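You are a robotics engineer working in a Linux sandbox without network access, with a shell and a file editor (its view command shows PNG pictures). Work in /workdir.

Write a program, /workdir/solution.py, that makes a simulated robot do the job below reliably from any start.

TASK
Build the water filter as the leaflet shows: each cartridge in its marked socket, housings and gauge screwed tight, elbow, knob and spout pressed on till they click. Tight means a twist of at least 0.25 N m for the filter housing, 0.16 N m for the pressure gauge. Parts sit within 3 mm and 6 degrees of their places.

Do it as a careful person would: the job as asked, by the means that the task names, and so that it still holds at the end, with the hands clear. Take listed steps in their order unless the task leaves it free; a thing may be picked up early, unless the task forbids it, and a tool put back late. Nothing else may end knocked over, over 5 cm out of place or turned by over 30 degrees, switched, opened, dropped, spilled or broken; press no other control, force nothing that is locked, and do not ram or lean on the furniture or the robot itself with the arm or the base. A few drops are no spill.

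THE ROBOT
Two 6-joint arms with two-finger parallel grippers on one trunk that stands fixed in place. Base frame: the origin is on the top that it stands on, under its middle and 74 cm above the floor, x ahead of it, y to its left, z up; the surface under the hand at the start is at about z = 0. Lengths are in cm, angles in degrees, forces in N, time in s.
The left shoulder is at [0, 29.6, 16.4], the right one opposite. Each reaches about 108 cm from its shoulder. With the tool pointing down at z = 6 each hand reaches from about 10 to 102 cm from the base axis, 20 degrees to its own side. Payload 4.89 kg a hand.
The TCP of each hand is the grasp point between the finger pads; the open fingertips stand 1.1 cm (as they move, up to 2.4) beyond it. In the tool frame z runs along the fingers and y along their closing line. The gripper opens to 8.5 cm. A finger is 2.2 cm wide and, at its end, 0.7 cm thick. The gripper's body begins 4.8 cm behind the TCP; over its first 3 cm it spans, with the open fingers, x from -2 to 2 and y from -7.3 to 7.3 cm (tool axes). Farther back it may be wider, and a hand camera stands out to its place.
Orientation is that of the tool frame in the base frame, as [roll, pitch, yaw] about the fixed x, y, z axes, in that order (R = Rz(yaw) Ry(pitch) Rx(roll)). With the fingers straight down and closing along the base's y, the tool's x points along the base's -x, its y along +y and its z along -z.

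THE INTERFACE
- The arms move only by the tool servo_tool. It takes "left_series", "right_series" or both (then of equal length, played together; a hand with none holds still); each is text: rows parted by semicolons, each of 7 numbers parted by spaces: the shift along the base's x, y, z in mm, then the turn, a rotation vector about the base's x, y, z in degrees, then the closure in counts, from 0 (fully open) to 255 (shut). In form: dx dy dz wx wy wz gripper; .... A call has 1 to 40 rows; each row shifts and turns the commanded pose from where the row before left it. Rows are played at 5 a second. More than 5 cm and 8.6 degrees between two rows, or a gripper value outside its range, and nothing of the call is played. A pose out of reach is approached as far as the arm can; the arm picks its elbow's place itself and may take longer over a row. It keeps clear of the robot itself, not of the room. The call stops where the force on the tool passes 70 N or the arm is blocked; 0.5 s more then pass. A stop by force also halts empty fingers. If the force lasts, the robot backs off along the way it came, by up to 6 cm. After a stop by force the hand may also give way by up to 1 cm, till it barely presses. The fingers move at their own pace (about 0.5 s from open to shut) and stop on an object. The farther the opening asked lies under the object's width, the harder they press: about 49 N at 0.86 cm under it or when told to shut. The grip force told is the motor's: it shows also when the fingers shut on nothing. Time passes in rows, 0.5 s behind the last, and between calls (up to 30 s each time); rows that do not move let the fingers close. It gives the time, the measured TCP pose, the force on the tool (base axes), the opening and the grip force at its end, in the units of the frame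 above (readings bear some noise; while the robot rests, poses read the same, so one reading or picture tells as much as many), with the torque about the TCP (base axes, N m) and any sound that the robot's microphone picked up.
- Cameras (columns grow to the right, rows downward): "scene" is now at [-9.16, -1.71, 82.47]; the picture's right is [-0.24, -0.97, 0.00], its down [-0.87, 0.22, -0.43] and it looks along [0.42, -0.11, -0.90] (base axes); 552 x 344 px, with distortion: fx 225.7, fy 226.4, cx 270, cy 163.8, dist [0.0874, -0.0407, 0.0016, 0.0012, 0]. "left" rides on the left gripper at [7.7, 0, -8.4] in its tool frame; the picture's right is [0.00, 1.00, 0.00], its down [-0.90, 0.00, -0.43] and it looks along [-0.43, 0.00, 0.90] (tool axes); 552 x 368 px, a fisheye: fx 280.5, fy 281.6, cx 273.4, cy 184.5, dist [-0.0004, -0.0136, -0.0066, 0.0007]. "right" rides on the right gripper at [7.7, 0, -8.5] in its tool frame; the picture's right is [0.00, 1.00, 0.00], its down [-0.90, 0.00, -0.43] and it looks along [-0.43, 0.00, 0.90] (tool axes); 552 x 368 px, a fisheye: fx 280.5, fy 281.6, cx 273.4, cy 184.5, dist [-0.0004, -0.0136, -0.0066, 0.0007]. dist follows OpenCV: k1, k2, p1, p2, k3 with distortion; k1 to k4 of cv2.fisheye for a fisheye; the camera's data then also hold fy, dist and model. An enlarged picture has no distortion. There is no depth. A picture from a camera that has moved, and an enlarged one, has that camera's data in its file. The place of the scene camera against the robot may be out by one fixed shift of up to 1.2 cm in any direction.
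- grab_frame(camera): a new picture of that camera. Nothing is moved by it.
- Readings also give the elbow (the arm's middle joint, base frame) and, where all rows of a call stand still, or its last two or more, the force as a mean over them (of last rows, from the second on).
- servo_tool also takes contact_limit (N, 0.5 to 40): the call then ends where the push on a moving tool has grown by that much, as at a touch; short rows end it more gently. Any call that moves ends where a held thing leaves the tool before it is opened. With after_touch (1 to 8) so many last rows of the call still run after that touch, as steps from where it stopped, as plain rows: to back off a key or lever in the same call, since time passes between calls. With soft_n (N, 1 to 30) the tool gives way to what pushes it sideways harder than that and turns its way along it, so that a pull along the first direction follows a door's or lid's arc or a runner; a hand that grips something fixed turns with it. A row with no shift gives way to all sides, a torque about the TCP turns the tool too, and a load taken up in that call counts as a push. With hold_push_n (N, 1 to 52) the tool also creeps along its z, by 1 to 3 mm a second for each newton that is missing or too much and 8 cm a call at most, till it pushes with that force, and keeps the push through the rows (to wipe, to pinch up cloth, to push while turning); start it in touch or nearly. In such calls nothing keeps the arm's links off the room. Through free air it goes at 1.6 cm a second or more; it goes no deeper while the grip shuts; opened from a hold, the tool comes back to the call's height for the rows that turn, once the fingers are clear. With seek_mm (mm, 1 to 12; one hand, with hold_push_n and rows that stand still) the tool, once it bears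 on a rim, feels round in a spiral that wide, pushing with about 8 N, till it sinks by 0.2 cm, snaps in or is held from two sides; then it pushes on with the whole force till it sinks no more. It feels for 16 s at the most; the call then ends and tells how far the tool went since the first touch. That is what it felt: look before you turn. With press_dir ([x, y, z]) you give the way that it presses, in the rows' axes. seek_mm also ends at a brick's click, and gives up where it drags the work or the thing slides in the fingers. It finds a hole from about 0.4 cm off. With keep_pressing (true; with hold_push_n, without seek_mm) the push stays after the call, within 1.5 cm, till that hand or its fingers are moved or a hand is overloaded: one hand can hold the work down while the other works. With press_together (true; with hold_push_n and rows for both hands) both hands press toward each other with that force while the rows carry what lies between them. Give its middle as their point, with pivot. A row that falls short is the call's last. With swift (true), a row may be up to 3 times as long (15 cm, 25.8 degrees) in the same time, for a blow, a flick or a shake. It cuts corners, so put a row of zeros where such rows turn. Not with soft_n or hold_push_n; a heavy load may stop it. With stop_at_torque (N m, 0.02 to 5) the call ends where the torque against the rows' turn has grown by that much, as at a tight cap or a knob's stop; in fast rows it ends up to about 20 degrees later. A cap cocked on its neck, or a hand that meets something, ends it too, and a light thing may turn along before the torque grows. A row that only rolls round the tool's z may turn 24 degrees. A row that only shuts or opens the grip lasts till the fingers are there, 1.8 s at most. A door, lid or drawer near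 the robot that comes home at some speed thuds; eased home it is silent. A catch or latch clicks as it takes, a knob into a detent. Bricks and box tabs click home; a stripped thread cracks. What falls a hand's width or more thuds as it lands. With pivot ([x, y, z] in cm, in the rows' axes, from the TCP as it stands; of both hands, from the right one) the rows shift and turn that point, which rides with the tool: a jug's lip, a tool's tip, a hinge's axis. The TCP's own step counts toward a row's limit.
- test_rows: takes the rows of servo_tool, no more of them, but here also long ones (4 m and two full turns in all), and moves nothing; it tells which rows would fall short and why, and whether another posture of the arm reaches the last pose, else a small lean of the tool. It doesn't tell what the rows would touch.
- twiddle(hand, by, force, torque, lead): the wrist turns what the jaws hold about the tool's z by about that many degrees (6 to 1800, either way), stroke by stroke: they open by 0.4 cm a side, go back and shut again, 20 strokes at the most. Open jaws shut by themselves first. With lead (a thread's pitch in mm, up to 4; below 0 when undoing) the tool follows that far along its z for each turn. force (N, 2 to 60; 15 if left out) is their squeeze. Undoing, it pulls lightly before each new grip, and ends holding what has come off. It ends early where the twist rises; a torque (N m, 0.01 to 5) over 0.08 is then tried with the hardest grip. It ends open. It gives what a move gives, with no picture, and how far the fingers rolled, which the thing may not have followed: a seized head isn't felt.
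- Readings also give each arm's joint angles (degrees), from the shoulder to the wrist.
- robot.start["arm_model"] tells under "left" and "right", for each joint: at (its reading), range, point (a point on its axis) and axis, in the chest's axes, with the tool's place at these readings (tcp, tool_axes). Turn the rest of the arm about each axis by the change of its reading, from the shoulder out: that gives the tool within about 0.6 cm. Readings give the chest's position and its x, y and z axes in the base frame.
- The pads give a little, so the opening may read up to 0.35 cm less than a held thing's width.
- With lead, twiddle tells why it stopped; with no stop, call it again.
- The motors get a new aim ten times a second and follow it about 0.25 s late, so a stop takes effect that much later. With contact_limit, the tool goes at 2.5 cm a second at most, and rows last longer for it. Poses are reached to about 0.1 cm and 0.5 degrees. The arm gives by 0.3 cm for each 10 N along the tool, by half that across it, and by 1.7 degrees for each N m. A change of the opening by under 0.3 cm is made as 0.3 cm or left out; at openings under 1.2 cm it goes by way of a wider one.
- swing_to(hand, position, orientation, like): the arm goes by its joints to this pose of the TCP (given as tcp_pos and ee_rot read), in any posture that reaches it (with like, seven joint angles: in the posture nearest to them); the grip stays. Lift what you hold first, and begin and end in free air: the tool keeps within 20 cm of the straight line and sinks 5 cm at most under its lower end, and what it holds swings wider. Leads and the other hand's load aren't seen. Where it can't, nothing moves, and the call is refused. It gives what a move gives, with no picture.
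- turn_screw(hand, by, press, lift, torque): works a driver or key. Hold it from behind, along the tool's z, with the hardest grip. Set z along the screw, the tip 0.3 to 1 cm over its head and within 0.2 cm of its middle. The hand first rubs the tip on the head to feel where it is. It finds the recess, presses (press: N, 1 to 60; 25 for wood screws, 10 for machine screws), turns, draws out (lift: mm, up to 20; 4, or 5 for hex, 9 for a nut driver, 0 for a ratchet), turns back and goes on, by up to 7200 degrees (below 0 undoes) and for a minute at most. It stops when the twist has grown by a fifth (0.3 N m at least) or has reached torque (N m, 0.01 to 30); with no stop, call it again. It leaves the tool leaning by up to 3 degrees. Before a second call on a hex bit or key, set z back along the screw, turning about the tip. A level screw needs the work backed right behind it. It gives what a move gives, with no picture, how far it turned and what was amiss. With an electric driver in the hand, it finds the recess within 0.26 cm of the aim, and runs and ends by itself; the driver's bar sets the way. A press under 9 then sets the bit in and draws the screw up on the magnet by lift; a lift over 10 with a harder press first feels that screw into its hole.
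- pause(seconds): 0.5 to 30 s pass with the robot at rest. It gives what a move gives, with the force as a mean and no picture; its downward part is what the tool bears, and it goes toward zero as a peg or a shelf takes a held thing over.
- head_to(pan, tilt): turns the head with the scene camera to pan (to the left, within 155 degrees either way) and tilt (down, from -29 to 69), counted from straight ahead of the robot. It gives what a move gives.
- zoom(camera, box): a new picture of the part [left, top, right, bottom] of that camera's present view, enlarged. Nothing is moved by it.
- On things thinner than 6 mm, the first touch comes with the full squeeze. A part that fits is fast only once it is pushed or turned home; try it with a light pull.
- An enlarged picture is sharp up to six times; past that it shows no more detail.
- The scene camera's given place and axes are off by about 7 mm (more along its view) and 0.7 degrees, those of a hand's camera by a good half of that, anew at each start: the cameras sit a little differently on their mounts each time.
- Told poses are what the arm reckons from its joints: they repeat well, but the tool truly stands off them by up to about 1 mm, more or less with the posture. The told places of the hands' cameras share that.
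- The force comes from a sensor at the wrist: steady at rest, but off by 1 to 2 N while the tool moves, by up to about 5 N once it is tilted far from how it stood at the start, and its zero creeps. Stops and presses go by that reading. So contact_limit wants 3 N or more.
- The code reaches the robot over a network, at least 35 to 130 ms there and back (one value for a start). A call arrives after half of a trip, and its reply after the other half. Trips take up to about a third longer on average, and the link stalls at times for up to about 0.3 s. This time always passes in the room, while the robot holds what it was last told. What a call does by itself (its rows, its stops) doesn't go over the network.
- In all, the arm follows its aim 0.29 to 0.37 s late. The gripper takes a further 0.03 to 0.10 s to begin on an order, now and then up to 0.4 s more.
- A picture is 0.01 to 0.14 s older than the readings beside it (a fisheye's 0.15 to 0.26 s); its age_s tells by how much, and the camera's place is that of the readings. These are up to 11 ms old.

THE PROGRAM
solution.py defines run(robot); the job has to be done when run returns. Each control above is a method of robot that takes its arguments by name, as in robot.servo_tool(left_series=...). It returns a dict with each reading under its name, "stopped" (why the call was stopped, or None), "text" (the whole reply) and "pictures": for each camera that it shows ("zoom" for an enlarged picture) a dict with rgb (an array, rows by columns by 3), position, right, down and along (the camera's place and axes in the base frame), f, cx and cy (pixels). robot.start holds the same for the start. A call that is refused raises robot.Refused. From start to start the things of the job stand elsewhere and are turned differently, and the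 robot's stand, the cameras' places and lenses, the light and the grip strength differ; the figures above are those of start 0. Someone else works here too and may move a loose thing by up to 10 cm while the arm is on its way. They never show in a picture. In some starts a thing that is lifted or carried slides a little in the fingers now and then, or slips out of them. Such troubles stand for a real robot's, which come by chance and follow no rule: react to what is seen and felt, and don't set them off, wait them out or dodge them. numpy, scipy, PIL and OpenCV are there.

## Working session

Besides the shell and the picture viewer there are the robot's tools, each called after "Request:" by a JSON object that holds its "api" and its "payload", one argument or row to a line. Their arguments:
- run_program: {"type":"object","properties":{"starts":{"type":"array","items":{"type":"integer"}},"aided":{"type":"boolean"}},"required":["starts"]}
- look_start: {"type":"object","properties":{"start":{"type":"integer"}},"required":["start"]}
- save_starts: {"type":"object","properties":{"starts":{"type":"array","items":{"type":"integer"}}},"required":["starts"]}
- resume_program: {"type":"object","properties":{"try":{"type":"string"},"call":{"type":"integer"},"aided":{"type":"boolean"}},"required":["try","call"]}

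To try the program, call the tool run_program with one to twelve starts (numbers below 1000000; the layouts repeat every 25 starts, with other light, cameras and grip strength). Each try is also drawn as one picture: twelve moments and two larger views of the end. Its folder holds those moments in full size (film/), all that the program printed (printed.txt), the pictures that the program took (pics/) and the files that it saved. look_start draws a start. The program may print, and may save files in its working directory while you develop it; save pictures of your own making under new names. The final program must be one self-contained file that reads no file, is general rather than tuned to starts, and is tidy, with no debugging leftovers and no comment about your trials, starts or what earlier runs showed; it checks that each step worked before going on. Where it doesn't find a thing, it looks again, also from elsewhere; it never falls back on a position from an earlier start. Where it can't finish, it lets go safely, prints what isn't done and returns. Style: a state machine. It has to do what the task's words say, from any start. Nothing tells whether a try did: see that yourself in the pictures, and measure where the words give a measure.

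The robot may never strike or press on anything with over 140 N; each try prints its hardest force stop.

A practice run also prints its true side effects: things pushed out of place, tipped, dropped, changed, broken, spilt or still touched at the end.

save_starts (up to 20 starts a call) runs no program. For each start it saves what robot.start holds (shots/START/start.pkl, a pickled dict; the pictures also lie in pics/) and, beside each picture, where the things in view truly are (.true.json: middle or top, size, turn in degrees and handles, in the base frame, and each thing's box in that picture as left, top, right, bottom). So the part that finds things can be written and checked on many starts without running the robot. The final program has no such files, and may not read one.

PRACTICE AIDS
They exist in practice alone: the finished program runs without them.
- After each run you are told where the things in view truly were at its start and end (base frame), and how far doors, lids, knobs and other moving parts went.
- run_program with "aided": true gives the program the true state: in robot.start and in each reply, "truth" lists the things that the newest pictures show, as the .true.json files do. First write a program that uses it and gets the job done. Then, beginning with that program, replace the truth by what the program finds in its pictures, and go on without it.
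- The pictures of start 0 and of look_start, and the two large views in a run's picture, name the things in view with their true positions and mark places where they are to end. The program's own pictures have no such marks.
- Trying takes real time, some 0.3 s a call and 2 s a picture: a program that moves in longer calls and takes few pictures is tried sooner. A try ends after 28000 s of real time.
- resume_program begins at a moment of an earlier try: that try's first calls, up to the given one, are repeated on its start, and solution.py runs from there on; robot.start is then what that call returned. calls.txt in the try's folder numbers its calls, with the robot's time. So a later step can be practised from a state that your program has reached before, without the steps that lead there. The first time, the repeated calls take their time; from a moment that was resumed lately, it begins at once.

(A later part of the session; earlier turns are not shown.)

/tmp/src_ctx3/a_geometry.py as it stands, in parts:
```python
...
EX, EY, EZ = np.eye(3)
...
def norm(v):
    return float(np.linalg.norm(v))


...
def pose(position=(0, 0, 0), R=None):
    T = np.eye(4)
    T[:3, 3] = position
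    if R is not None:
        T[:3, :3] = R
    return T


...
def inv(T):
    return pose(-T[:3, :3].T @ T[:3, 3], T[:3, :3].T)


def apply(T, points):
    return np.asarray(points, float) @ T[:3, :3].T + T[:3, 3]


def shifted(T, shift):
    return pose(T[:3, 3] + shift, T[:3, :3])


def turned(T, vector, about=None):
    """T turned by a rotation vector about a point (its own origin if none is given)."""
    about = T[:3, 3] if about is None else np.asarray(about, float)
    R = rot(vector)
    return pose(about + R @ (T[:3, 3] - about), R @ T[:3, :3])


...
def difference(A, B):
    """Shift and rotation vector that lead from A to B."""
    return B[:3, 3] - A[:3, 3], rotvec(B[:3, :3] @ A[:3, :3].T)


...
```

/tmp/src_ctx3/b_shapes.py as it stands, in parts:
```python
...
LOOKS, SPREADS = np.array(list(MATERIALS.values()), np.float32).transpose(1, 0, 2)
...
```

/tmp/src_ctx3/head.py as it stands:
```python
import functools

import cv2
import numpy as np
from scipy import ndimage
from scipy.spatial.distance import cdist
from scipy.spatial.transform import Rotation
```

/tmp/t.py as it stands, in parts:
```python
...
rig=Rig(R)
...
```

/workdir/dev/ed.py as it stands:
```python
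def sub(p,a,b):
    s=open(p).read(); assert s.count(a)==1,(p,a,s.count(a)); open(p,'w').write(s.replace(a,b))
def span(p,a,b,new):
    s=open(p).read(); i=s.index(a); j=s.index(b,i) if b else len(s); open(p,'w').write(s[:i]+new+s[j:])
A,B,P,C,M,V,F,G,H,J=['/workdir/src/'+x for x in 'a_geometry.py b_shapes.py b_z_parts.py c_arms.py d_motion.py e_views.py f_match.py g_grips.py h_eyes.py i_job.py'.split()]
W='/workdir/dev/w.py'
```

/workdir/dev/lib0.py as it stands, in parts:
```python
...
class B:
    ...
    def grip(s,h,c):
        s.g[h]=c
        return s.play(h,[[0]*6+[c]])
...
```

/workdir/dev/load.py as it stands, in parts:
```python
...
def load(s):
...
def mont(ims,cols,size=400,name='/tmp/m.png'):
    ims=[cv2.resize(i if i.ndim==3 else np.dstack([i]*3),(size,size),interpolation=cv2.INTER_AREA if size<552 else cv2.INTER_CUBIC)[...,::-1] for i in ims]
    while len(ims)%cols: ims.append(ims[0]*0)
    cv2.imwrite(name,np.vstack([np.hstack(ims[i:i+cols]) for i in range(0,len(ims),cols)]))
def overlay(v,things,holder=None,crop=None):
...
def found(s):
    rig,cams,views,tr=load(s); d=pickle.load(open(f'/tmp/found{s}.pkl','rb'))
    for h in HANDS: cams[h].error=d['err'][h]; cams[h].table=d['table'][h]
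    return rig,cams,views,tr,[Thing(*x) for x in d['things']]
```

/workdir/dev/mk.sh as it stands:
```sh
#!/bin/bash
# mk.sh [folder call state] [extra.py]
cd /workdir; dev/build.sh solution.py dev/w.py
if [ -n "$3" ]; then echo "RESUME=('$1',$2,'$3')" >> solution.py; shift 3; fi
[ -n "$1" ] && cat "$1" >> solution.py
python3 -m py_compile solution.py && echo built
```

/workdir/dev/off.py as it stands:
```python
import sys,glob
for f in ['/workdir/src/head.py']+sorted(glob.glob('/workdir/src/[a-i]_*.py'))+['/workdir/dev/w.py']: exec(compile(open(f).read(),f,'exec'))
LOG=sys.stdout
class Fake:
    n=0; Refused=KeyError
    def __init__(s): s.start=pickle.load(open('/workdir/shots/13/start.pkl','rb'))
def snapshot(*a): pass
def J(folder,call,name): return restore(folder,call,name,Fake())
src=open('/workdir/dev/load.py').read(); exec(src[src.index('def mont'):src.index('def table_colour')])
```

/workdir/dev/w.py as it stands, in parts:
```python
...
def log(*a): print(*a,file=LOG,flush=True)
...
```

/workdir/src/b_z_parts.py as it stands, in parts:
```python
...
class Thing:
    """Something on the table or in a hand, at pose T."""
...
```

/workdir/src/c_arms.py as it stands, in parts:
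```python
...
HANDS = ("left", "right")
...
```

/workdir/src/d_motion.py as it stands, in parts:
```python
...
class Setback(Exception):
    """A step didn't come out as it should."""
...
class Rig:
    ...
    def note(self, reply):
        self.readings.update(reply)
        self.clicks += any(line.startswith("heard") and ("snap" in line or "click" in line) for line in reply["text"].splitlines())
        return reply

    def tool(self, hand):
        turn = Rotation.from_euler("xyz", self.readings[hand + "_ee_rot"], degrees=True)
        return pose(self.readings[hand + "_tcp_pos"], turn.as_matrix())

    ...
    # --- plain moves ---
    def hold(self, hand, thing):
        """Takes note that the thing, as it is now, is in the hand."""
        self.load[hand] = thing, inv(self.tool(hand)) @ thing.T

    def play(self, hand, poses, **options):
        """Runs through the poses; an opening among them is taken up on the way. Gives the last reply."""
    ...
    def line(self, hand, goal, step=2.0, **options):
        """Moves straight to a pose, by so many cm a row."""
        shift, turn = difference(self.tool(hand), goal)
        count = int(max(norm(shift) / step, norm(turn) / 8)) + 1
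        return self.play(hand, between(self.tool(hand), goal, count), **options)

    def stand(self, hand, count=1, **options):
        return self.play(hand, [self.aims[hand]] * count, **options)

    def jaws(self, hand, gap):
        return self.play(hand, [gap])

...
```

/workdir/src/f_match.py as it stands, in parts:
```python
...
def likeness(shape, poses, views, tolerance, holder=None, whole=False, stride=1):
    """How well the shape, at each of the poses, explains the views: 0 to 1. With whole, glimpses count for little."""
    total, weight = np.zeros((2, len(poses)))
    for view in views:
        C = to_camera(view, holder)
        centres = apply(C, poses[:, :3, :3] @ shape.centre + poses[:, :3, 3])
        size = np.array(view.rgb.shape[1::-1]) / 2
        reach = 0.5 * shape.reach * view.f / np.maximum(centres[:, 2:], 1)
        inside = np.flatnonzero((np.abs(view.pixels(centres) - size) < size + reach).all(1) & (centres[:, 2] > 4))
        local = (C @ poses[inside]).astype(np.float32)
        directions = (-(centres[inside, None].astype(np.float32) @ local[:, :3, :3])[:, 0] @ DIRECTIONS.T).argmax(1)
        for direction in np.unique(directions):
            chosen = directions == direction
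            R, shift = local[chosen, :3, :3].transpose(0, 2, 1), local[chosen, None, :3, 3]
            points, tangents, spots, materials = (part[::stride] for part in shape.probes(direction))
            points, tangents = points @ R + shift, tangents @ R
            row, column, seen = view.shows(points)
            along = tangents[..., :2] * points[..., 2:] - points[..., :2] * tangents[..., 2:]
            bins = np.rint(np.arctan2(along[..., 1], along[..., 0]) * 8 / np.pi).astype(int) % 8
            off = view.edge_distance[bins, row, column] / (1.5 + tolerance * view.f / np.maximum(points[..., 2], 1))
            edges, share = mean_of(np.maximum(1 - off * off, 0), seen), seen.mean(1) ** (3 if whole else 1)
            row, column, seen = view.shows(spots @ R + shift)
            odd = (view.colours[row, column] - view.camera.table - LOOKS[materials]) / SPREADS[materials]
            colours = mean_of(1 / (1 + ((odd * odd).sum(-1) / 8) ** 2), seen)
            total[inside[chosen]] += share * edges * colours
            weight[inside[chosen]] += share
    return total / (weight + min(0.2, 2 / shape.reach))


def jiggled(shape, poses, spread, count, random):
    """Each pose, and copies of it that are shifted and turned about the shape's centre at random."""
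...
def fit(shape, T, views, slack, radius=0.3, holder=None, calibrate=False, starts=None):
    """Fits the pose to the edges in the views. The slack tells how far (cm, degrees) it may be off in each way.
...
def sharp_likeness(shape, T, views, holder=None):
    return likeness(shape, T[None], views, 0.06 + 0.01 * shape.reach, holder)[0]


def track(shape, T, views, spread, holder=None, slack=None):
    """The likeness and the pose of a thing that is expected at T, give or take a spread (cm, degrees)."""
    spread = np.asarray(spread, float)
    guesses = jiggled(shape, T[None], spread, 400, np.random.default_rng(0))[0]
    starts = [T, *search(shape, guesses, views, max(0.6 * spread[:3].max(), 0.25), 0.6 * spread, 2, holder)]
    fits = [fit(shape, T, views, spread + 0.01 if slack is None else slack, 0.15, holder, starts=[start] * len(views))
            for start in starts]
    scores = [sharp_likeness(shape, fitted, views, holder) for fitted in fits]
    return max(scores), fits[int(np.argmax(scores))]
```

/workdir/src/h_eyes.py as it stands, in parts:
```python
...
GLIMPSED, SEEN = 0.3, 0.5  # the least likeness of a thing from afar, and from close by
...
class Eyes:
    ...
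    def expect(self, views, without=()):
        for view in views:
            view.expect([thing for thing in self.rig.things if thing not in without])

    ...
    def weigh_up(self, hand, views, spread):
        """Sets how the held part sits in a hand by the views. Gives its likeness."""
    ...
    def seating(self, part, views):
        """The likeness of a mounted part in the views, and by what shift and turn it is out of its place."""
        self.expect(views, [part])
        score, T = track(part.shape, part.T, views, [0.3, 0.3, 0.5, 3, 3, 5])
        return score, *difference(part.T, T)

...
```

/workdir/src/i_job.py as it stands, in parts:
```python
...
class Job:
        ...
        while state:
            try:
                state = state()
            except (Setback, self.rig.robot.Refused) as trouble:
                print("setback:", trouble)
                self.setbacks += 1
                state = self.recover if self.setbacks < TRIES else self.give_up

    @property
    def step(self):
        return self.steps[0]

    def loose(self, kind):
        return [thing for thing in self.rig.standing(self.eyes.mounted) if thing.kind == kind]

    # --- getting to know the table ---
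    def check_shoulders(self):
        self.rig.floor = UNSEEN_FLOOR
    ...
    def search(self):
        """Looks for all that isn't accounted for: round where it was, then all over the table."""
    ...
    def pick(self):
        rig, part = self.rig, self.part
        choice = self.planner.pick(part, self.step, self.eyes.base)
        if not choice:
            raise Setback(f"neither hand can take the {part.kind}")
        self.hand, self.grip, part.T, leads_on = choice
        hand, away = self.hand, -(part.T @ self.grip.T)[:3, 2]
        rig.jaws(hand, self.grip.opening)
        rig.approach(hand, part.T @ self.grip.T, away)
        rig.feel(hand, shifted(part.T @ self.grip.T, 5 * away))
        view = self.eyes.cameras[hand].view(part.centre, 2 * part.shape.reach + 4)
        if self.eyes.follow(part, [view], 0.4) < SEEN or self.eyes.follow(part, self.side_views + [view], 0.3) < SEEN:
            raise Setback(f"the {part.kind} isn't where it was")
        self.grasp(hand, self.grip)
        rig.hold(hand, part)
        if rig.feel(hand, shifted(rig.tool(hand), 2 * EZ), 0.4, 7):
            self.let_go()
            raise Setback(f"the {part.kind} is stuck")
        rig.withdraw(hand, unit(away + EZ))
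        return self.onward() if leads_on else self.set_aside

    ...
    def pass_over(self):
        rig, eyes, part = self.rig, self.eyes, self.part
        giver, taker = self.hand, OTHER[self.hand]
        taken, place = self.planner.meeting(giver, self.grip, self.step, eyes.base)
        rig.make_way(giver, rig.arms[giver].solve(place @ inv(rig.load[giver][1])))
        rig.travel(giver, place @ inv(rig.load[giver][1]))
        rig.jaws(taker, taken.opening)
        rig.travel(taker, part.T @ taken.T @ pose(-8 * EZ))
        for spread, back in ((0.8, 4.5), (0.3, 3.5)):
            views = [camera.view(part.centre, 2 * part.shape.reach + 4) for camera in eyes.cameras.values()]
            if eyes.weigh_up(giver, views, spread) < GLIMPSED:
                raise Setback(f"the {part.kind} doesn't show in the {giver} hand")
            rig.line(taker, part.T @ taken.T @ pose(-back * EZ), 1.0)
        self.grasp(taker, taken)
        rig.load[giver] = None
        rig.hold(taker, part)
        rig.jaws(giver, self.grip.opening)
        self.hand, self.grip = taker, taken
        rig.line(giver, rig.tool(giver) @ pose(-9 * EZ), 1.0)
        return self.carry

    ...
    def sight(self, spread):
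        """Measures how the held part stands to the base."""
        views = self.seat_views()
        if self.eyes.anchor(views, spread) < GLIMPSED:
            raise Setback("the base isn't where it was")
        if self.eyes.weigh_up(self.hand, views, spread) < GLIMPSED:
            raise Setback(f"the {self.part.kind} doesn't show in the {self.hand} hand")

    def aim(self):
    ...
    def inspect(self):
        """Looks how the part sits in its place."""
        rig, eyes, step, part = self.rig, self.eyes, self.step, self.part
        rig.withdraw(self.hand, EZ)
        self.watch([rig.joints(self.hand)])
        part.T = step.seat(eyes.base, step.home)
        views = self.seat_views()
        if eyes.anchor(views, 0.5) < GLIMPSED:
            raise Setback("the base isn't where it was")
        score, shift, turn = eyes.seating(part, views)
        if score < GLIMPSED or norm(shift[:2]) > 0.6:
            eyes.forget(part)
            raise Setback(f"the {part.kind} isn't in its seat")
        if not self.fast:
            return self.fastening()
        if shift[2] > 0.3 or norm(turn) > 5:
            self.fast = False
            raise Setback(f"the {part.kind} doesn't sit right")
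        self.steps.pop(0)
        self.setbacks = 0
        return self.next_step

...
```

```bash
cd /workdir; cat src/a_geometry.py src/b_shapes.py src/head.py
```

```text
# ----------------------------------------------------------------------------
# Poses: 4 x 4 matrices, lengths in cm, angles in degrees
# ----------------------------------------------------------------------------
EX, EY, EZ = np.eye(3)
FLIP = np.diag([-1.0, 1.0, -1.0])  # the tool with its fingers straight down


def norm(v):
    return float(np.linalg.norm(v))


def unit(v):
    v = np.asarray(v, float)
    return v / (np.linalg.norm(v, axis=-1, keepdims=True) + 1e-12)


def rot(vector):
    """Rotation matrix of a rotation vector."""
    return cv2.Rodrigues(np.radians(np.asarray(vector, float)))[0]


def rotvec(R):
    return Rotation.from_matrix(R).as_rotvec(degrees=True)


def angle_between(a, b):
    return float(np.degrees(np.arccos(np.clip(unit(a) @ unit(b), -1, 1))))


def rot_between(a, b):
    """The shortest rotation that takes direction a to direction b."""
    axis = np.cross(a, b)
    return rot(unit(axis if norm(axis) > 1e-9 else across(a)) * angle_between(a, b))


def across(a):
    """Some unit vector at right angles to a."""
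    return unit(np.cross(a, EZ if abs(unit(a)[2]) < 0.9 else EX))


def heading(degrees):
    return np.array([np.cos(np.radians(degrees)), np.sin(np.radians(degrees)), 0.0])


def yaw_of(v):
    return float(np.degrees(np.arctan2(v[1], v[0])))


def wrap(degrees):
    return (degrees + 180.0) % 360.0 - 180.0


def pose(position=(0, 0, 0), R=None):
    T = np.eye(4)
    T[:3, 3] = position
    if R is not None:
        T[:3, :3] = R
    return T


def frame(position, z, y):
    """The pose whose z axis is z and whose y axis is as near to y as can be."""
    z = unit(z)
    x = unit(np.cross(y, z))
    return pose(position, np.column_stack([x, np.cross(z, x), z]))


def inv(T):
    return pose(-T[:3, :3].T @ T[:3, 3], T[:3, :3].T)


def apply(T, points):
    return np.asarray(points, float) @ T[:3, :3].T + T[:3, 3]


def shifted(T, shift):
    return pose(T[:3, 3] + shift, T[:3, :3])


def turned(T, vector, about=None):
    """T turned by a rotation vector about a point (its own origin if none is given)."""
    about = T[:3, 3] if about is None else np.asarray(about, float)
    R = rot(vector)
    return pose(about + R @ (T[:3, 3] - about), R @ T[:3, :3])


def twist(six):
    return pose(six[:3], rot(six[3:]))


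def difference(A, B):
    """Shift and rotation vector that lead from A to B."""
    return B[:3, 3] - A[:3, 3], rotvec(B[:3, :3] @ A[:3, :3].T)


def between(A, B, count):
    """Poses on the straight way from A (left out) to B."""
    shift, turn = difference(A, B)
    return [pose(A[:3, 3] + shift * k / count, rot(turn * k / count) @ A[:3, :3]) for k in range(1, count + 1)]


# ----------------------------------------------------------------------------
# Shapes: turned profiles, boxes and printed marks, with their outlines
# ----------------------------------------------------------------------------
# How a material looks against the table (log brightness, log red/green, log blue/green, share of edge pixels),
# and how much that varies. Of what lies around a thing, all that is known is that it is plain.
MATERIALS = {
    "around": ((0, 0, 0, 0), (9, 9, 9, 0.035)),
    "white": ((0.38, 0.02, -0.045, 0), (0.24, 0.035, 0.04, 9)),
    "paper": ((0.24, 0.03, -0.06, 0.2), (0.3, 0.06, 0.07, 0.08)),
    "grey": ((-0.2, 0.0, -0.02, 0), (0.28, 0.04, 0.05, 9)),
    "chrome": ((-0.05, 0.03, -0.03, 0), (0.33, 0.05, 0.06, 9)),
    "slate": ((-0.35, 0.01, 0.02, 0), (0.24, 0.03, 0.03, 9)),
    "black": ((-0.88, 0.02, 0.01, 0), (0.2, 0.03, 0.035, 9)),
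    "hole": ((-1.1, 0.0, -0.05, 0), (0.45, 0.15, 0.15, 9)),
    "blue": ((-0.22, -0.36, 0.39, 0), (0.28, 0.14, 0.1, 9)),
    "clear": ((0.0, -0.16, 0.14, 0), (0.26, 0.05, 0.05, 9)),
    "green": ((-0.45, -0.49, -0.32, 0), (0.28, 0.12, 0.08, 9)),
    "red": ((-0.44, 0.62, -0.24, 0), (0.3, 0.15, 0.08, 9)),
    "brass": ((-0.32, 0.24, -0.59, 0), (0.3, 0.09, 0.17, 9)),
    "wood": ((-0.2, 0.2, -0.29, 0), (0.36, 0.05, 0.07, 9)),
}
MATERIAL = {name: k for k, name in enumerate(MATERIALS)}
LOOKS, SPREADS = np.array(list(MATERIALS.values()), np.float32).transpose(1, 0, 2)
DIRECTIONS = np.array([np.sqrt(1 - z * z) * heading(137.5 * k) + z * EZ for k, z in enumerate(np.linspace(-1, 1, 260))])


def some(array, count):
    return array[np.linspace(0, len(array) - 1, count).astype(int)]


def ring(centre, axis, radius, spacing):
    """Points and tangents round a circle."""
    count = int(max(8, 2 * np.pi * round(radius, 1) / spacing))
    phase = (np.arange(count)[:, None] + 0.5) * 2 * np.pi / count
    u = across(axis)
    v = np.cross(axis, u)
    return centre + radius * (np.cos(phase) * u + np.sin(phase) * v), np.cos(phase) * v - np.sin(phase) * u


class Shape:
    """A rigid thing in its own frame. It can be ray-cast and tells its outline from any eye."""

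    def __init__(self):
        self.strips = []  # cone strips: origin, axis, r0, z0, r1, z1, material
        self.circles = []  # centre, axis, radius
        self.boxes = []  # pose, half sizes, material
        self.marks = []  # flat rectangles on a top face: centre, half sizes, material
        self.lines = []  # two ends

    def lathe(self, origin, axis, profile, material):
        """Profile points are (r, z) or (r, z, material from there on)."""
        origin, axis = np.array(origin, float), unit(axis)
        for a, b in zip(profile, profile[1:]):
            material = a[2] if len(a) > 2 else material
            self.strips.append([*origin, *axis, a[0], a[1], b[0], b[1], MATERIAL[material]])
        self.circles += [(origin + axis * p[1], axis, p[0]) for p in profile if p[0] > 0.05]
        return self

    def tube(self, points, radius, material):
        for a, b in zip(np.array(points, float), np.array(points[1:], float)):
            self.strips.append([*a, *unit(b - a), radius, -0.05, radius, norm(b - a) + 0.05, MATERIAL[material]])
        return self

    def box(self, centre, half, material, lean=0.0):
        T, half = twist([*centre, lean, 0, 0]), np.array(half, float)
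        self.boxes.append((T, half, MATERIAL[material]))
        for k in range(3):
            for i, j in ((1, 1), (1, -1), (-1, 1), (-1, -1)):
                middle, reach = np.roll([0, i, j], k) * half, np.eye(3)[k] * half
                self.lines.append(apply(T, [middle - reach, middle + reach]))
        return self

    def mark(self, centre, half, material):
        centre = np.array(centre, float)
        self.marks.append((centre, half, MATERIAL[material]))
        corners = [centre + [i * half, j * half, 0] for i, j in ((1, 1), (1, -1), (-1, -1), (-1, 1))]
        self.lines += [(0.85 * a + 0.15 * b, 0.15 * a + 0.85 * b) for a, b in zip(corners, corners[1:] + corners[:1])]
        return self

    def cast(self, eye, rays):
        """Distance, material and surface normal where each ray first meets the shape."""
        depth = np.full(len(rays), np.inf)
        material = np.zeros(len(rays), int)
        normal = np.zeros((len(rays), 3))
        if len(self.strips):
            S = self.strips
            offset, axis = eye - S[:, :3], S[:, 3:6]
            r0, z0, r1, z1 = S[:, 6:10].T
            flat = np.abs(z1 - z0) < 1e-6
            slope = (r1 - r0) / np.where(flat, 1.0, z1 - z0)
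            oz, dz, od = (offset * axis).sum(1), rays @ axis.T, rays @ offset.T
            oo, reach = (offset ** 2).sum(1) - oz ** 2, r0 + slope * (oz - z0)
            a = 1 - dz ** 2 * (1 + slope ** 2)
            b = od - oz * dz - reach * slope * dz
            with np.errstate(all="ignore"):
                root = np.sqrt(b * b - a * (oo - reach ** 2))
                t = np.full(a.shape, np.inf)
                for tried in ((-b - root) / a, (-b + root) / a):
                    z = oz + tried * dz
                    t = np.where(((z - z0) * (z - z1) <= 0) & (tried > 0) & (tried < t), tried, t)
                level = (z0 - oz) / dz
                r2 = oo + 2 * level * (od - oz * dz) + level ** 2 * (1 - dz ** 2)
                t = np.where(flat, np.where(((r2 - r0 ** 2) * (r2 - r1 ** 2) <= 0) & (level > 0), level, np.inf), t)
            k = t.argmin(1)
            depth = t[np.arange(len(rays)), k]
            hit = np.isfinite(depth)
            local = offset[k] + rays * np.where(hit, depth, 0)[:, None]
            radial = unit(local - axis[k] * (local * axis[k]).sum(1)[:, None])
            normal = unit(radial * (z1 - z0)[k, None] - axis[k] * (r1 - r0)[k, None]) * hit[:, None]
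            material = np.where(hit, S[k, 10], 0).astype(int)
        for T, half, stuff in self.boxes:
            with np.errstate(all="ignore"):
                ends = (np.array([[-half], [half]]) - apply(inv(T), eye)) / (rays @ T[:3, :3])
            enter, leave = ends.min(0), ends.max(0).min(1)
            t = enter.max(1)
            hit = (t < leave) & (t > 0) & (t < depth)
            depth[hit], material[hit], normal[hit] = t[hit], stuff, T[:3, :3].T[enter.argmax(1)][hit]
        for centre, half, stuff in self.marks:
            spot = eye + rays * np.where(np.isfinite(depth), depth, 0)[:, None] - centre
            material[(np.abs(spot) < [half, half, 0.15]).all(1)] = stuff
        return depth, material, normal

    def finish(self):
        """Works out what stays the same once all pieces are added."""
        self.strips = np.array(self.strips).reshape(-1, 11)
        skin = [apply(T, half * np.array(np.meshgrid(*[np.linspace(-1, 1, int(k) + 2) for k in half])).reshape(3, -1).T)
                for T, half, _ in self.boxes]
        for strip in self.strips:
            origin, axis, (r0, z0, r1, z1) = strip[:3], strip[3:6], strip[6:10]
            for share in np.linspace(0, 1, int(abs(z1 - z0)) + 2):
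                skin.append(ring(origin + axis * (z0 + share * (z1 - z0)), axis, r0 + share * (r1 - r0), 0.9)[0])
        skin = np.vstack(skin)
        self.skin = skin[np.unique(np.round(skin / 0.6), axis=0, return_index=True)[1]]
        self.centre = (skin.min(0) + skin.max(0)) / 2
        self.round = not self.boxes and not self.strips[:, [0, 1, 3, 4]].any()
        self.reach = np.linalg.norm(skin - self.centre, axis=1).max()
        return self

    def distance(self, points):
        """How far points lie outside the shape, taken as solid."""
        beyond = [np.abs(apply(inv(T), points)) - half for T, half, _ in self.boxes]
        S = self.strips[np.abs(self.strips[:, 9] - self.strips[:, 7]) > 0.05]
        local = points[:, None] - S[:, :3]
        z = (local * S[:, 3:6]).sum(-1)
        r = np.sqrt(np.maximum((local ** 2).sum(-1) - z ** 2, 0)) - np.maximum(S[:, 6], S[:, 8])
        z = np.abs(z - (S[:, 7] + S[:, 9]) / 2) - np.abs(S[:, 9] - S[:, 7]) / 2
        beyond = np.concatenate([np.stack([r, z, 0 * z - 99], -1)] + [b[:, None] for b in beyond], 1)
        return (np.linalg.norm(np.maximum(beyond, 0), axis=-1) + np.minimum(beyond.max(-1), 0)).min(1)

    def outline(self, eye, spacing):
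        """Points and tangents along every curve that may show as an edge."""
        rings = [ring(centre, axis, radius, spacing) for centre, axis, radius in self.circles]
        points, tangents = [r[0] for r in rings], [r[1] for r in rings]
        lines = list(self.lines)
        for strip in self.strips:
            origin, axis, (r0, z0, r1, z1) = strip[:3], strip[3:6], strip[6:10]
            height = (eye - origin) @ axis
            side = eye - origin - height * axis
            if abs(z1 - z0) > 0.22:
                cosine = (r0 + (r1 - r0) / (z1 - z0) * (height - z0)) / (norm(side) + 1e-9)
                for sign in (1, -1) if abs(cosine) < 1 else ():
                    radial = cosine * unit(side) + sign * np.sqrt(1 - cosine ** 2) * np.cross(axis, unit(side))
                    lines.append((origin + axis * z0 + r0 * radial, origin + axis * z1 + r1 * radial))
        for a, b in lines:
            count = int(max(1, round(norm(b - a) / spacing)))
            points.append(a + np.outer((np.arange(count) + 0.5) / count, b - a))
            tangents.append(np.tile(unit(b - a), (count, 1)))
        return np.vstack(points), np.vstack(tangents)

    def edges(self, eye, count):
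        """Points, tangents and weights of the edges that show from an eye."""
        points, tangents = self.outline(eye, 14 * self.reach / count)
        far = np.linalg.norm(points - eye, axis=1)
        aside = 0.04 * unit(np.cross(points - eye, tangents))
        (d0, m0, n0), (d1, m1, n1) = (self.cast(eye, unit(points + side - eye)) for side in (aside, -aside))
        d0, d1 = np.minimum(d0 - far, 99), np.minimum(d1 - far, 99)
        shown = np.maximum(d0, d1) > -0.12
        weights = np.where(m0 != m1, 1.0, 0.4 * (m0 > 0) * ((np.abs((n0 * n1).sum(1)) < 0.75) | (np.abs(d0 - d1) > 0.5))) * shown
        return points[weights > 0], tangents[weights > 0], weights[weights > 0]

    @functools.lru_cache(maxsize=None)
    def probes(self, direction):
        """What to test in a picture taken from one of the DIRECTIONS: edges, and spots with their materials."""
        toward = DIRECTIONS[direction]
        eye = self.centre + (25 + 2 * self.reach) * toward
        span = 1.1 * self.reach + 1.2
        grid = np.mgrid[-1:1:48j, -1:1:48j].reshape(2, -1).T @ [across(toward), np.cross(toward, across(toward))]
        rays = unit(self.centre + span * grid - eye)
        depth, material, _ = self.cast(eye, rays)
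        patches = material.reshape(48, 48)
        even = (ndimage.minimum_filter(patches, 2) == ndimage.maximum_filter(patches, 2)).ravel()
        inner = np.flatnonzero((material > 0) & (even | ((even * material > 0).sum() < 30)))
        off, nearest = ndimage.distance_transform_edt(patches == 0, span / 24, return_indices=True)
        outer = np.flatnonzero(np.abs(off - 0.8 - span / 20) < span / 30)
        spots = np.concatenate([some(inner, 32), some(outer, 20)])
        depth = depth.reshape(48, 48)[tuple(nearest)].ravel()
        points, tangents, weights = self.edges(eye, 200)
        crowd = cdist(unit(points - eye), unit(points - eye)) * (25 + 2 * self.reach) < 0.12 * self.reach
        shares = np.cumsum(weights / crowd.sum(1))
        chosen = np.searchsorted(shares, (np.arange(64) + 0.5) / 64 * shares[-1])
        edges = points[chosen].astype(np.float32), tangents[chosen].astype(np.float32)
        return *edges, (eye + rays[spots] * depth[spots, None]).astype(np.float32), material[spots]
import functools
import itertools

import cv2
import numpy as np
from scipy import ndimage
from scipy.spatial.distance import cdist
from scipy.spatial.transform import Rotation
```

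```bash
cd /workdir; export OMP_NUM_THREADS=1 OPENBLAS_NUM_THREADS=1; cat > /tmp/a.py <<'E'
exec(open('/workdir/dev/off.py').read())
j=J('028',698,'failed'); j0=J('028',678,'aim')
ih=j0.rig.load['left'][1]; th=j.part
ims=[]
for v in j.recent[:4]:
    t=Thing('strainer',v.tools['left']@ih); v.expect([x for x in j.rig.things if x is not th])
    ims+= [overlay(v,[t],crop=3.5)]
for v in j.recent[:4]: ims+=[v.rgb]
mont(ims,4,400)
print(j.grip.T, ih)
E
python3 /tmp/a.py
```

```text
[[-1.    0.    0.    0.  ]
 [ 0.    1.    0.    0.  ]
 [ 0.    0.   -1.    4.12]
 [ 0.    0.    0.    1.  ]] [[-1.   -0.    0.   -0.02]
 [-0.    1.    0.   -0.02]
 [-0.    0.   -1.    4.14]
 [ 0.    0.    0.    1.  ]]
```

View /tmp/m.png

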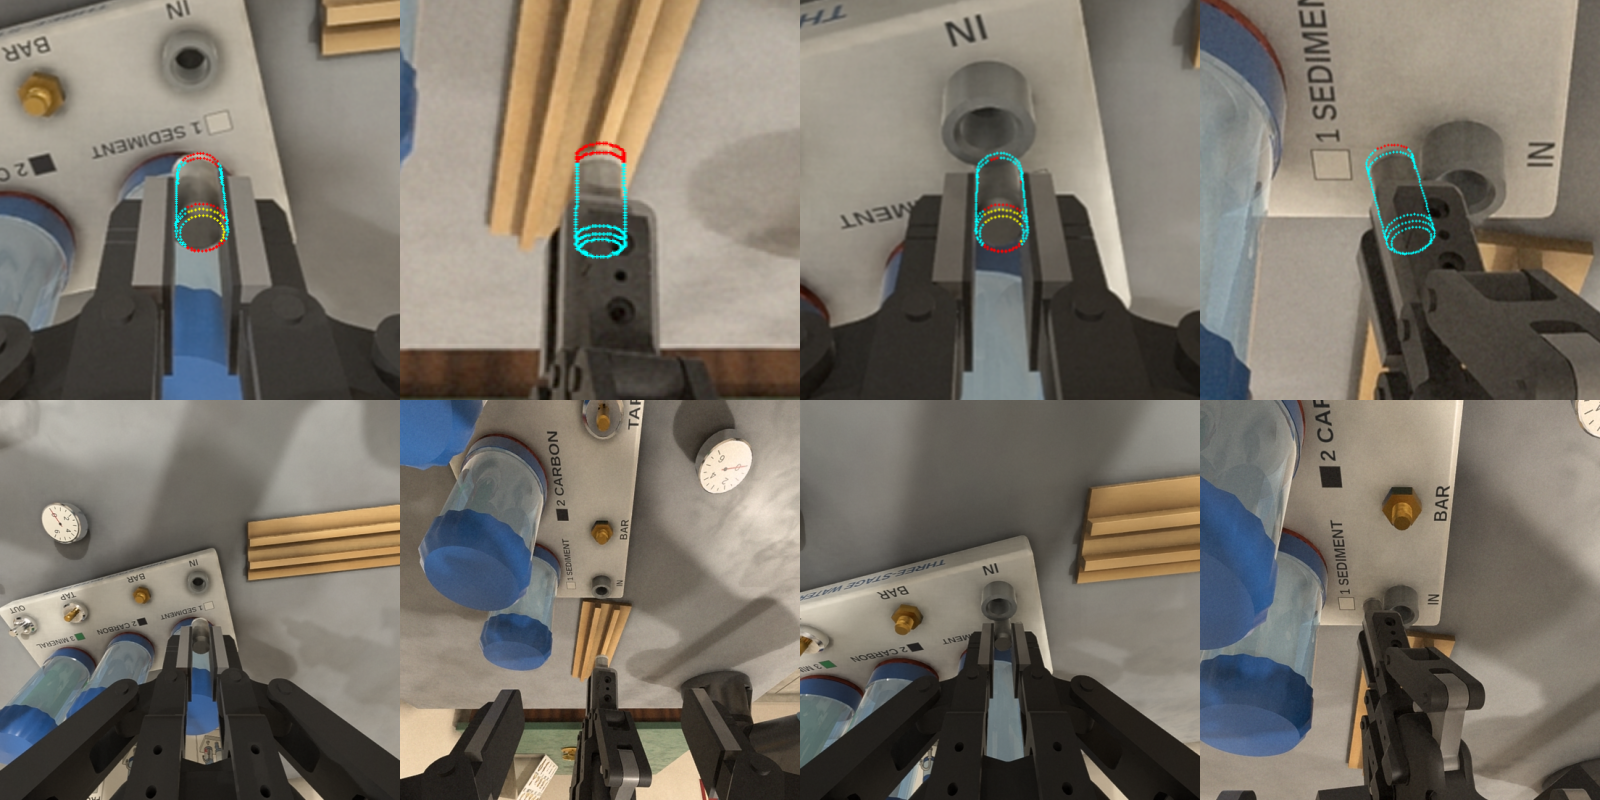

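```bash
cd /workdir; grep -l twiddle runs/*/calls.txt dev/*.py 2>/dev/null; grep -n -A400 'SCREW #624' runs/028*/log.txt | sed -n 1,40p | cut -c1-230; grep -h -i twiddle runs/01[89]*/printed.txt runs/02[0-4]*/printed.txt runs/02[0-4]*/calls.txt 2>/dev/null | cut -c1-300 | head
```

```text
runs/019_start0/calls.txt
193:SCREW #624 t1308 cpu25 housing
194-      #625 l n1 [38.46, -12.6, 19.32] [-179.9, 0.1, 44.3] F [-0.7, -0.2, -0.9] T [0.04, -0.06, -0.03] g 6.75 0.0 
195-      #626 l n12 [38.34, -12.49, 17.69] [179.9, 0.0, 119.9] F [-0.7, -0.3, -0.6] T [0.06, -0.06, -0.01] g 6.75 0.1 
196-      #627 l n2 [38.25, -12.55, 17.7] [179.9, 0.0, 119.8] F [-0.8, -0.7, -0.6] T [0.13, -0.07, 0.0] g 6.75 0.0 
197-      #628 l n2 [38.32, -12.45, 17.58] [179.9, 0.0, 119.8] F [-0.7, -0.4, -0.2] T [0.07, -0.04, 0.0] g 6.75 0.0 
198-      #629 l n10 contac=5.0 [38.31, -12.44, 13.67] [179.9, 0.0, 119.8] F [-0.8, -0.4, 0.0] T [0.08, -0.1, 0.01] g 6.75 0.1 
199-      #630 l n1 [38.33, -12.43, 13.7] [179.8, 0.0, 119.8] F [-0.1, -0.4, 0.1] T [0.08, -0.01, 0.0] g 5.59 17.8 
200-      #631 l n20 stop_a=0.2 [38.45, -12.53, 13.6] [179.8, -0.1, -30.1] F [4.0, -2.6, 2.3] T [0.09, 0.08, 0.03] g 5.59 17.7 
201-      #632 l n8 [38.28, -12.48, 13.58] [179.9, -0.1, 119.9] F [0.2, -0.5, -0.5] T [0.09, 0.08, -0.02] g 6.75 0.1 
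202-      #633 l n2 [38.33, -12.58, 13.57] [179.9, -0.1, 119.7] F [-0.5, -0.7, -0.5] T [0.13, -0.02, -0.02] g 6.75 0.2 
203-      #634 l n1 [38.41, -12.53, 13.55] [179.8, -0.1, 119.8] F [2.6, 1.0, 0.1] T [0.03, 0.05, -0.05] g 5.59 17.8 
204-      #635 l n20 stop_a=0.2 [38.35, -12.48, 13.45] [179.9, 0.1, -30.1] F [0.0, 0.4, 2.7] T [0.06, 0.07, 0.02] g 5.59 17.9 
205-      #636 l n8 [38.3, -12.51, 13.54] [179.7, -0.1, 120.3] F [-0.3, -0.5, -0.2] T [0.08, -0.01, 0.0] g 6.75 0.1 
206-      #637 l n1 [38.35, -12.49, 13.55] [179.6, -0.1, 119.8] F [-0.5, 0.1, -0.2] T [0.03, -0.06, -0.03] g 5.56 17.9 
207-      #638 l n20 stop_a=0.2 [38.4, -12.51, 13.44] [179.8, 0.1, -30.1] F [2.1, 0.6, 2.2] T [0.08, -0.02, 0.03] g 5.56 18.2 
208-      #639 l n8 [38.35, -12.47, 13.53] [180.0, -0.1, 120.1] F [0.0, -0.1, -0.6] T [0.03, 0.03, -0.03] g 6.75 0.1 
209-      #640 l n2 [38.36, -12.5, 13.63] [180.0, -0.1, 119.9] F [-0.4, -0.3, -0.4] T [0.05, -0.03, -0.01] g 6.75 0.0 
210-      #641 l n1 [38.36, -12.5, 13.64] [180.0, -0.1, 119.9] F [-0.4, 0.3, -0.3] T [-0.01, -0.05, -0.01] g 5.56 17.9 
211-      #642 l n20 stop_a=0.2 [38.4, -12.5, 13.53] [179.8, 0.2, -30.0] F [-0.5, -0.5, 2.7] T [0.11, 0.04, 0.03] g 5.56 17.6 
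212-      #643 l n8 [38.35, -12.48, 13.55] [179.8, 0.0, 120.1] F [-0.5, -0.3, -0.5] T [0.07, -0.04, -0.03] g 6.72 0.1 
213-      #644 l n2 [38.41, -12.55, 13.57] [179.8, 0.0, 119.9] F [-0.7, -0.5, -0.8] T [0.1, -0.07, -0.02] g 6.72 0.1 
214-      #645 l n1 [38.41, -12.56, 13.59] [179.8, 0.1, 119.9] F [0.1, -0.4, -0.2] T [0.08, 0.03, -0.02] g 5.56 17.8 
215-      #646 l n20 stop_a=0.2 [38.34, -12.46, 13.49] [179.8, 0.2, -30.0] F [-5.0, 2.0, 3.1] T [0.27, 0.11, 0.06] g 5.56 17.4 
216-      #647 l n8 [38.41, -12.43, 13.47] [179.6, 0.0, 120.0] F [0.0, -0.4, -0.3] T [0.08, 0.03, -0.03] g 6.72 0.0 
217-      #648 l n2 [38.42, -12.45, 13.63] [179.6, 0.0, 119.8] F [0.0, -0.2, -0.2] T [0.05, 0.05, -0.02] g 6.72 0.0 
218-      #649 l n2 [38.35, -12.49, 13.61] [179.6, 0.0, 119.8] F [-0.8, 0.0, -0.4] T [0.02, -0.06, -0.02] g 6.72 0.1 
219-      #650 l n1 [38.36, -12.48, 13.64] [179.5, 0.0, 119.8] F [-1.4, -0.3, -0.1] T [0.18, -0.36, -0.07] g 5.59 16.6 
220-      #651 l n20 stop_a=0.2 [38.4, -12.5, 13.54] [179.7, 0.1, -30.2] F [-0.6, 0.0, 2.8] T [0.02, 0.01, 0.07] g 5.59 17.2 
221-      #652 l n8 [38.37, -12.49, 13.56] [179.8, 0.0, 120.1] F [-0.1, -0.2, -0.3] T [0.05, 0.04, -0.01] g 6.72 0.0 
222-      #653 l n1 [38.37, -12.49, 13.57] [179.9, 0.0, 120.2] F [-0.2, -0.2, 0.7] T [0.04, 0.17, -0.01] g 5.56 17.2 
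223-      #654 l n20 stop_a=0.2 [38.36, -12.5, 13.49] [180.0, 0.1, 24.2] F [-1.4, -0.9, -0.4] T [0.01, -0.07, -0.4] g 5.59 11.6 ['stopped in row 15 (left hand): the torque grew by the amount asked; the commanded pose is now the me
224-      #655 l n1 [38.35, -12.49, 13.49] [-180.0, 0.1, 24.4] F [1.3, -1.8, -0.5] T [-0.15, -0.19, -0.51] g 5.59 58.6 
225-      #656 l n1 [38.31, -12.47, 13.46] [-179.9, 0.1, 24.3] F [-4.2, 4.0, 1.5] T [-0.75, -0.36, 0.11] g 5.59 58.9 
226-      #657 l n1 [38.29, -12.47, 13.45] [-179.8, 0.3, 23.9] F [-7.2, 6.6, 1.2] T [-1.18, -0.44, 0.56] g 5.56 58.8 
227-      #658 l n1 [38.29, -12.46, 13.44] [-179.8, 0.3, 23.7] F [-0.3, 0.0, -1.2] T [0.02, 0.0, -0.03] g 6.8 0.1 
228-      #659 l n6 [38.36, -12.47, 19.43] [-179.8, 0.3, 22.7] F [-0.2, -0.6, -0.9] T [0.1, 0.03, -0.03] g 6.8 0.0 
229-INSPECT #659 t1383 cpu25 housing
230-      #660 l n1 [38.37, -12.48, 19.41] [-179.8, 0.3, 22.7] F [0.0, -0.5, -0.8] T [0.09, 0.05, -0.03] g 6.8 0.1 
231-      #661 r n6 [38.29, -22.24, 16.17] [179.5, 47.5, -90.6] F [-5.2, -0.5, 2.2] T [-0.19, -0.47, -0.61] g 7.16 0.0 
232-    anchor #663 0.64 moved [0.02 0.04 0.  ] [ 0.   0.  -0.2] nudges ['[-0.01 -0.    0.02]', '[ 0.01  0.01 -0.02]'] err [-0.12  0.08 -0.09]
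twiddle t 352.4 [36.84, -28.32, 13.93] [179.6, -0.6, 125.3] F [-0.4, -0.3, 0.4] T [0.03, -0.05, -0.01] gap 7.12 0.1 ['fingers rolled: 437.0', 'strokes: 4', 'stopped: the twist at the wrist rose to the torque asked for']
twiddle t 364.1 [36.22, -28.68, 13.85] [179.8, -1.4, 122.6] F [0.1, -0.5, 0.6] T [0.07, 0.01, -0.02] gap 6.99 0.1 ['fingers rolled: 0.0', 'strokes: 2', 'stopped: the twist at the wrist rose to the torque asked for']
```

```bash
cd /workdir; grep -n -B12 -A22 twiddle runs/019_start0/printed.txt | cut -c1-200 | head -80; grep -n twiddle runs/019_start0/calls.txt | cut -c1-200
```

```text
1-['stopped', 'text', 'time', 'left_tcp_pos', 'left_ee_rot', 'left_force', 'left_ft_torque', 'left_finger_gap', 'left_grasp_force', 'left_joint angles', 'left_elbow', 'right_tcp_pos', 'right_ee_rot', 
2-FAIL Setback('the right hand has no room where it is to go') [856, 845, 718]
3:twiddle t 352.4 [36.84, -28.32, 13.93] [179.6, -0.6, 125.3] F [-0.4, -0.3, 0.4] T [0.03, -0.05, -0.01] gap 7.12 0.1 ['fingers rolled: 437.0', 'strokes: 4', 'stopped: the twist at the wrist rose to t
4-   truth [('base', [40.2, -20.1, 2.7], 85.0, 0, [0.0, 5.3]), ('housing', [36.7, -28.3, 8.8], -41.0, 0, [3.5, 14.2])]
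5:twiddle t 364.1 [36.22, -28.68, 13.85] [179.8, -1.4, 122.6] F [0.1, -0.5, 0.6] T [0.07, 0.01, -0.02] gap 6.99 0.1 ['fingers rolled: 0.0', 'strokes: 2', 'stopped: the twist at the wrist rose to the t
6-   truth [('base', [40.0, -20.5, 2.7], 82.0, 0, [0.0, 5.3]), ('housing', [36.1, -28.5, 8.8], -44.0, 0, [3.5, 14.2])]
7-!! off [-0.1  -0.24  0.07] from [ 37.05 -28.32  13.7 ] goal [ 37.05 -28.32  13.7 ] 1
8-   t 378.6 [36.95, -28.56, 13.77] [179.4, -0.3, -8.8] F [-0.7, -4.6, 0.5] T [-0.42, 0.21, 0.43] gap 5.71 44.1 
9-gripped t 378.6 [36.95, -28.56, 13.77] [179.4, -0.3, -8.8] F [-0.7, -4.6, 0.5] T [-0.42, 0.21, 0.43] gap 5.71 44.1 
10-  turn t 379.5 [37.17, -28.59, 13.78] [179.5, -0.6, -9.8] F [6.7, 0.1, -0.1] T [0.03, -0.12, -0.7] gap 5.67 42.5 ['stopped in row 2 (right hand): the torque grew by the amount asked; the commanded 
11-  eased t 382.1 [37.17, -28.56, 13.76] [179.7, -0.6, -8.8] F [2.5, 1.0, -0.2] T [-0.86, 0.16, -0.18] gap 5.67 42.0 
12-   truth [('base', [39.9, -20.5, 2.7], 82.0, 0, [0.0, 5.3]), ('housing', [36.0, -28.4, 8.8], -44.0, 0, [3.5, 14.2])]
13-!! off [ 0.   -0.23  0.1 ] from [ 37.   -28.3   13.74] goal [ 37.   -28.3   13.74] 1
14-   t 385.2 [37.0, -28.53, 13.84] [179.6, 0.0, -8.9] F [-1.9, -10.7, 2.9] T [0.12, -0.02, -0.18] gap 5.71 40.5 
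15-gripped t 385.2 [37.0, -28.53, 13.84] [179.6, 0.0, -8.9] F [-1.9, -10.7, 2.9] T [0.12, -0.02, -0.18] gap 5.71 40.5 
16-  turn t 386.2 [37.22, -28.58, 13.8] [179.5, -0.4, -10.1] F [6.6, -1.0, 0.4] T [0.08, -0.19, -0.71] gap 5.67 40.2 ['stopped in row 2 (right hand): the torque grew by the amount asked; the commanded
17-  eased t 388.8 [37.2, -28.55, 13.77] [179.5, -0.6, -9.5] F [0.7, 0.9, 0.2] T [-0.58, -0.11, -0.47] gap 5.67 48.4 
18-   truth [('base', [39.9, -20.5, 2.7], 82.0, 0, [0.0, 5.3]), ('housing', [35.9, -28.4, 8.8], -45.0, 0, [3.5, 14.2])]
194:194 352.4 s twiddle
196:196 364.1 s twiddle
```

```bash
cd /workdir; export OMP_NUM_THREADS=1 OPENBLAS_NUM_THREADS=1; cat > /tmp/e.py <<'E'
exec(open('/workdir/dev/ed.py').read())
sub(B,"DIRECTIONS = np","SPREADS_IN_HAND = SPREADS * np.float32([2.5, 1.3, 1.3, 30])  # in the fingers' shade, before any background\nDIRECTIONS = np")
sub(F,"    total, weight = np.zeros((2, len(poses)))\n","    total, weight = np.zeros((2, len(poses)))\n    spreads = SPREADS_IN_HAND if holder else SPREADS\n")
sub(F,"/ SPREADS[materials]","/ spreads[materials]")
span(F,"def track(","",'''def track(shape, T, views, spread, holder=None):
    """The likeness and the pose of a thing that is expected at T, give or take a spread (cm, degrees)."""
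    def oddness(other):
        off = np.concatenate([apply(other, shape.centre) - apply(T, shape.centre), difference(T, other)[1]])
        return ((off / (spread + 0.05)) ** 2).sum()

    spread = np.asarray(spread, float)
    guesses = jiggled(shape, T[None], spread, 400, np.random.default_rng(0))[0]
    starts = [T, *search(shape, guesses, views, max(0.6 * spread[:3].max(), 0.25), 0.6 * spread, 2, holder)]
    fits = [fit(shape, T, views, spread + 0.01, 0.15, holder, starts=[start] * len(views)) for start in starts]
    return max(((sharp_likeness(shape, fitted, views, holder), fitted) for fitted in fits),
               key=lambda found: found[0] - (0.04 if holder else 0.01) * oddness(found[1]))
''')
sub(V,'''    @property
    def T(self):''','''    def closer(self, thing):
        """A close view of a thing from the same place, while the robot still stands so."""
        view = self.camera.view(thing.centre, 2 * thing.shape.reach + 4)
        view.carrier = self.carrier
        return view

    @property
    def T(self):''')
sub(J,'''        if self.eyes.weigh_up(self.hand, views, spread) < GLIMPSED:
            raise Setback(f"the {self.part.kind} doesn't show in the {self.hand} hand")
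''','''        self.eyes.weigh_up(self.hand, [view.closer(self.part) for view in views], spread)
''')
sub(J,'''            if eyes.weigh_up(giver, views, spread) < GLIMPSED:
                raise Setback(f"the {part.kind} doesn't show in the {giver} hand")
''','''            eyes.weigh_up(giver, views, spread)
''')
sub(M,'''    def hold(self, hand, thing):
        """Takes note that the thing, as it is now, is in the hand."""
        self.load[hand] = thing, inv(self.tool(hand)) @ thing.T
''','''    def hold(self, hand, thing, grip):
        """Takes note that the thing is in the hand; the fingers have centred it between them."""
        off = (inv(self.tool(hand)) @ thing.T @ grip.T)[:3, 3]
        self.load[hand] = thing, pose(off * [1, 0, 1]) @ inv(grip.T)
''')
sub(J,"rig.hold(hand, part)","rig.hold(hand, part, self.grip)")
sub(J,"rig.hold(taker, part)","rig.hold(taker, part, taken)")
sub(J,"score, shift, turn = eyes.seating(part, views)","score, shift, turn = eyes.seating(part, [view.closer(part) for view in views])")
E
python3 /tmp/e.py
cat > dev/t1.py <<'E'

def yaws(rig):
    rig.note(rig.robot.grab_frame(camera='right'))
    return [(t['name'][7:11],t['centre'],t.get('turn') or t.get('yaw')) for t in rig.readings['truth'] if t['name'] in('filter base','filter housing') and (t['name']=='filter base' or norm(np.array(t['centre'])[:2]-rig.tool('left')[:2,3])<2)]
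def before(job):
    rig=job.rig; rig.note(rig.robot.start); h='left'; rig.aims={k:rig.tool(k) for k in HANDS}; rig.closure[h]=int(round(255*(1-5.44/8.5)))
    log(rig.robot.start['text']); log(yaws(rig)); log(rig.readings['truth'][0])
    for k in range(3): r=rig.stand(h,4)
    log(r['text'])
    for g in (5.44,5.2,4.74):
        rig.jaws(h,g); rig.stand(h,4)
        for k in range(5):
            T=turned(rig.aims[h],-1.0*EZ); rig.play(h,[T]*5); rig.aims[h]=T
        log(yaws(rig))
        rig.jaws(h,6.74); rig.stand(h,3); log(yaws(rig))
    rig.line(h,shifted(rig.tool(h),6*EZ),1.0)
E
dev/mk.sh 028 659 inspect dev/t1.py
```

```text
built
```

Request:
{"api": "resume_program", "payload": {
  "try": "028_start13",
  "call": 654,
  "aided": true
}}

```text
start 13: the program ran to its end; ended at 2058 s after 443 calls; force stops 0; side effects: none; picture: runs/029_start13/film.png
truly, at the start (base frame, cm): filter base middle [35.9, -4.1, 2.7], turned -90.0 degrees; rubber gasket middle [33.8, 33.5, 1.8], turned -99.0 degrees; sediment cartridge middle [47.0, 8.6, 5.0], turned -65.0 degrees; rubber gasket middle [32.4, 25.1, 1.8], turned -99.0 degrees; carbon cartridge middle [23.0, 21.0, 5.0], turned 150.0 degrees; rubber gasket middle [31.0, 16.7, 1.8], turned -99.0 degrees; mineral cartridge middle [47.2, -13.4, 5.0], turned -80.0 degrees; mesh strainer middle [19.7, -12.3, 1.3], turned -30.0 degrees; filter housing middle [40.9, -28.1, 2.9], turned -20.0 degrees; filter housing middle [40.2, -43.1, 2.9], turned -137.0 degrees; inlet elbow middle [31.3, -34.4, 0.9], turned -80.0 degrees; pressure gauge middle [22.1, -4.8, 1.5], turned -22.0 degrees; tap knob middle [43.5, -55.2, 1.4], turned 19.0 degrees; swan-neck spout middle [24.4, -24.4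, 1.5], turned -33.0 degrees; water filter leaflet middle [67.2, -14.6, 13.3], turned -98.0 degrees; gasket rest middle [32.4, 25.1, 0.8], turned -99.0 degrees
truly, at the end (base frame, cm): filter base middle [35.7, -4.1, 2.7], turned -91.0 degrees; rubber gasket middle [38.4, -12.6, 3.2], turned -5.0 degrees; sediment cartridge middle [38.7, 4.3, 8.0], turned -166.0 degrees; rubber gasket middle [38.4, -4.1, 3.2], turned -104.0 degrees; carbon cartridge middle [38.5, -4.1, 8.0], turned 110.0 degrees; rubber gasket middle [38.6, 4.3, 3.2], turned 10.0 degrees; mineral cartridge middle [38.3, -12.6, 8.0], turned 165.0 degrees; mesh strainer middle [31.5, 6.8, 4.3], turned 28.0 degrees; filter housing middle [38.6, 4.3, 8.8], turned 54.0 degrees; filter housing middle [38.5, -4.1, 8.8], turned 174.0 degrees; filter housing middle [38.3, -12.5, 8.8], turned 42.0 degrees; inlet elbow middle [31.5, 7.6, 5.9], turned -91.0 degrees; pressure gauge middle [31.3, 0.2, 5.1], turned -58.0 degrees; tap knob middle [31.2, -8.2, 5.2], turned 38.0 degrees; swan-neck spout middle [31.0, -16.8, 8.8], turned -92.0 degrees
end #1102 t2058 cpu46 left 0
```

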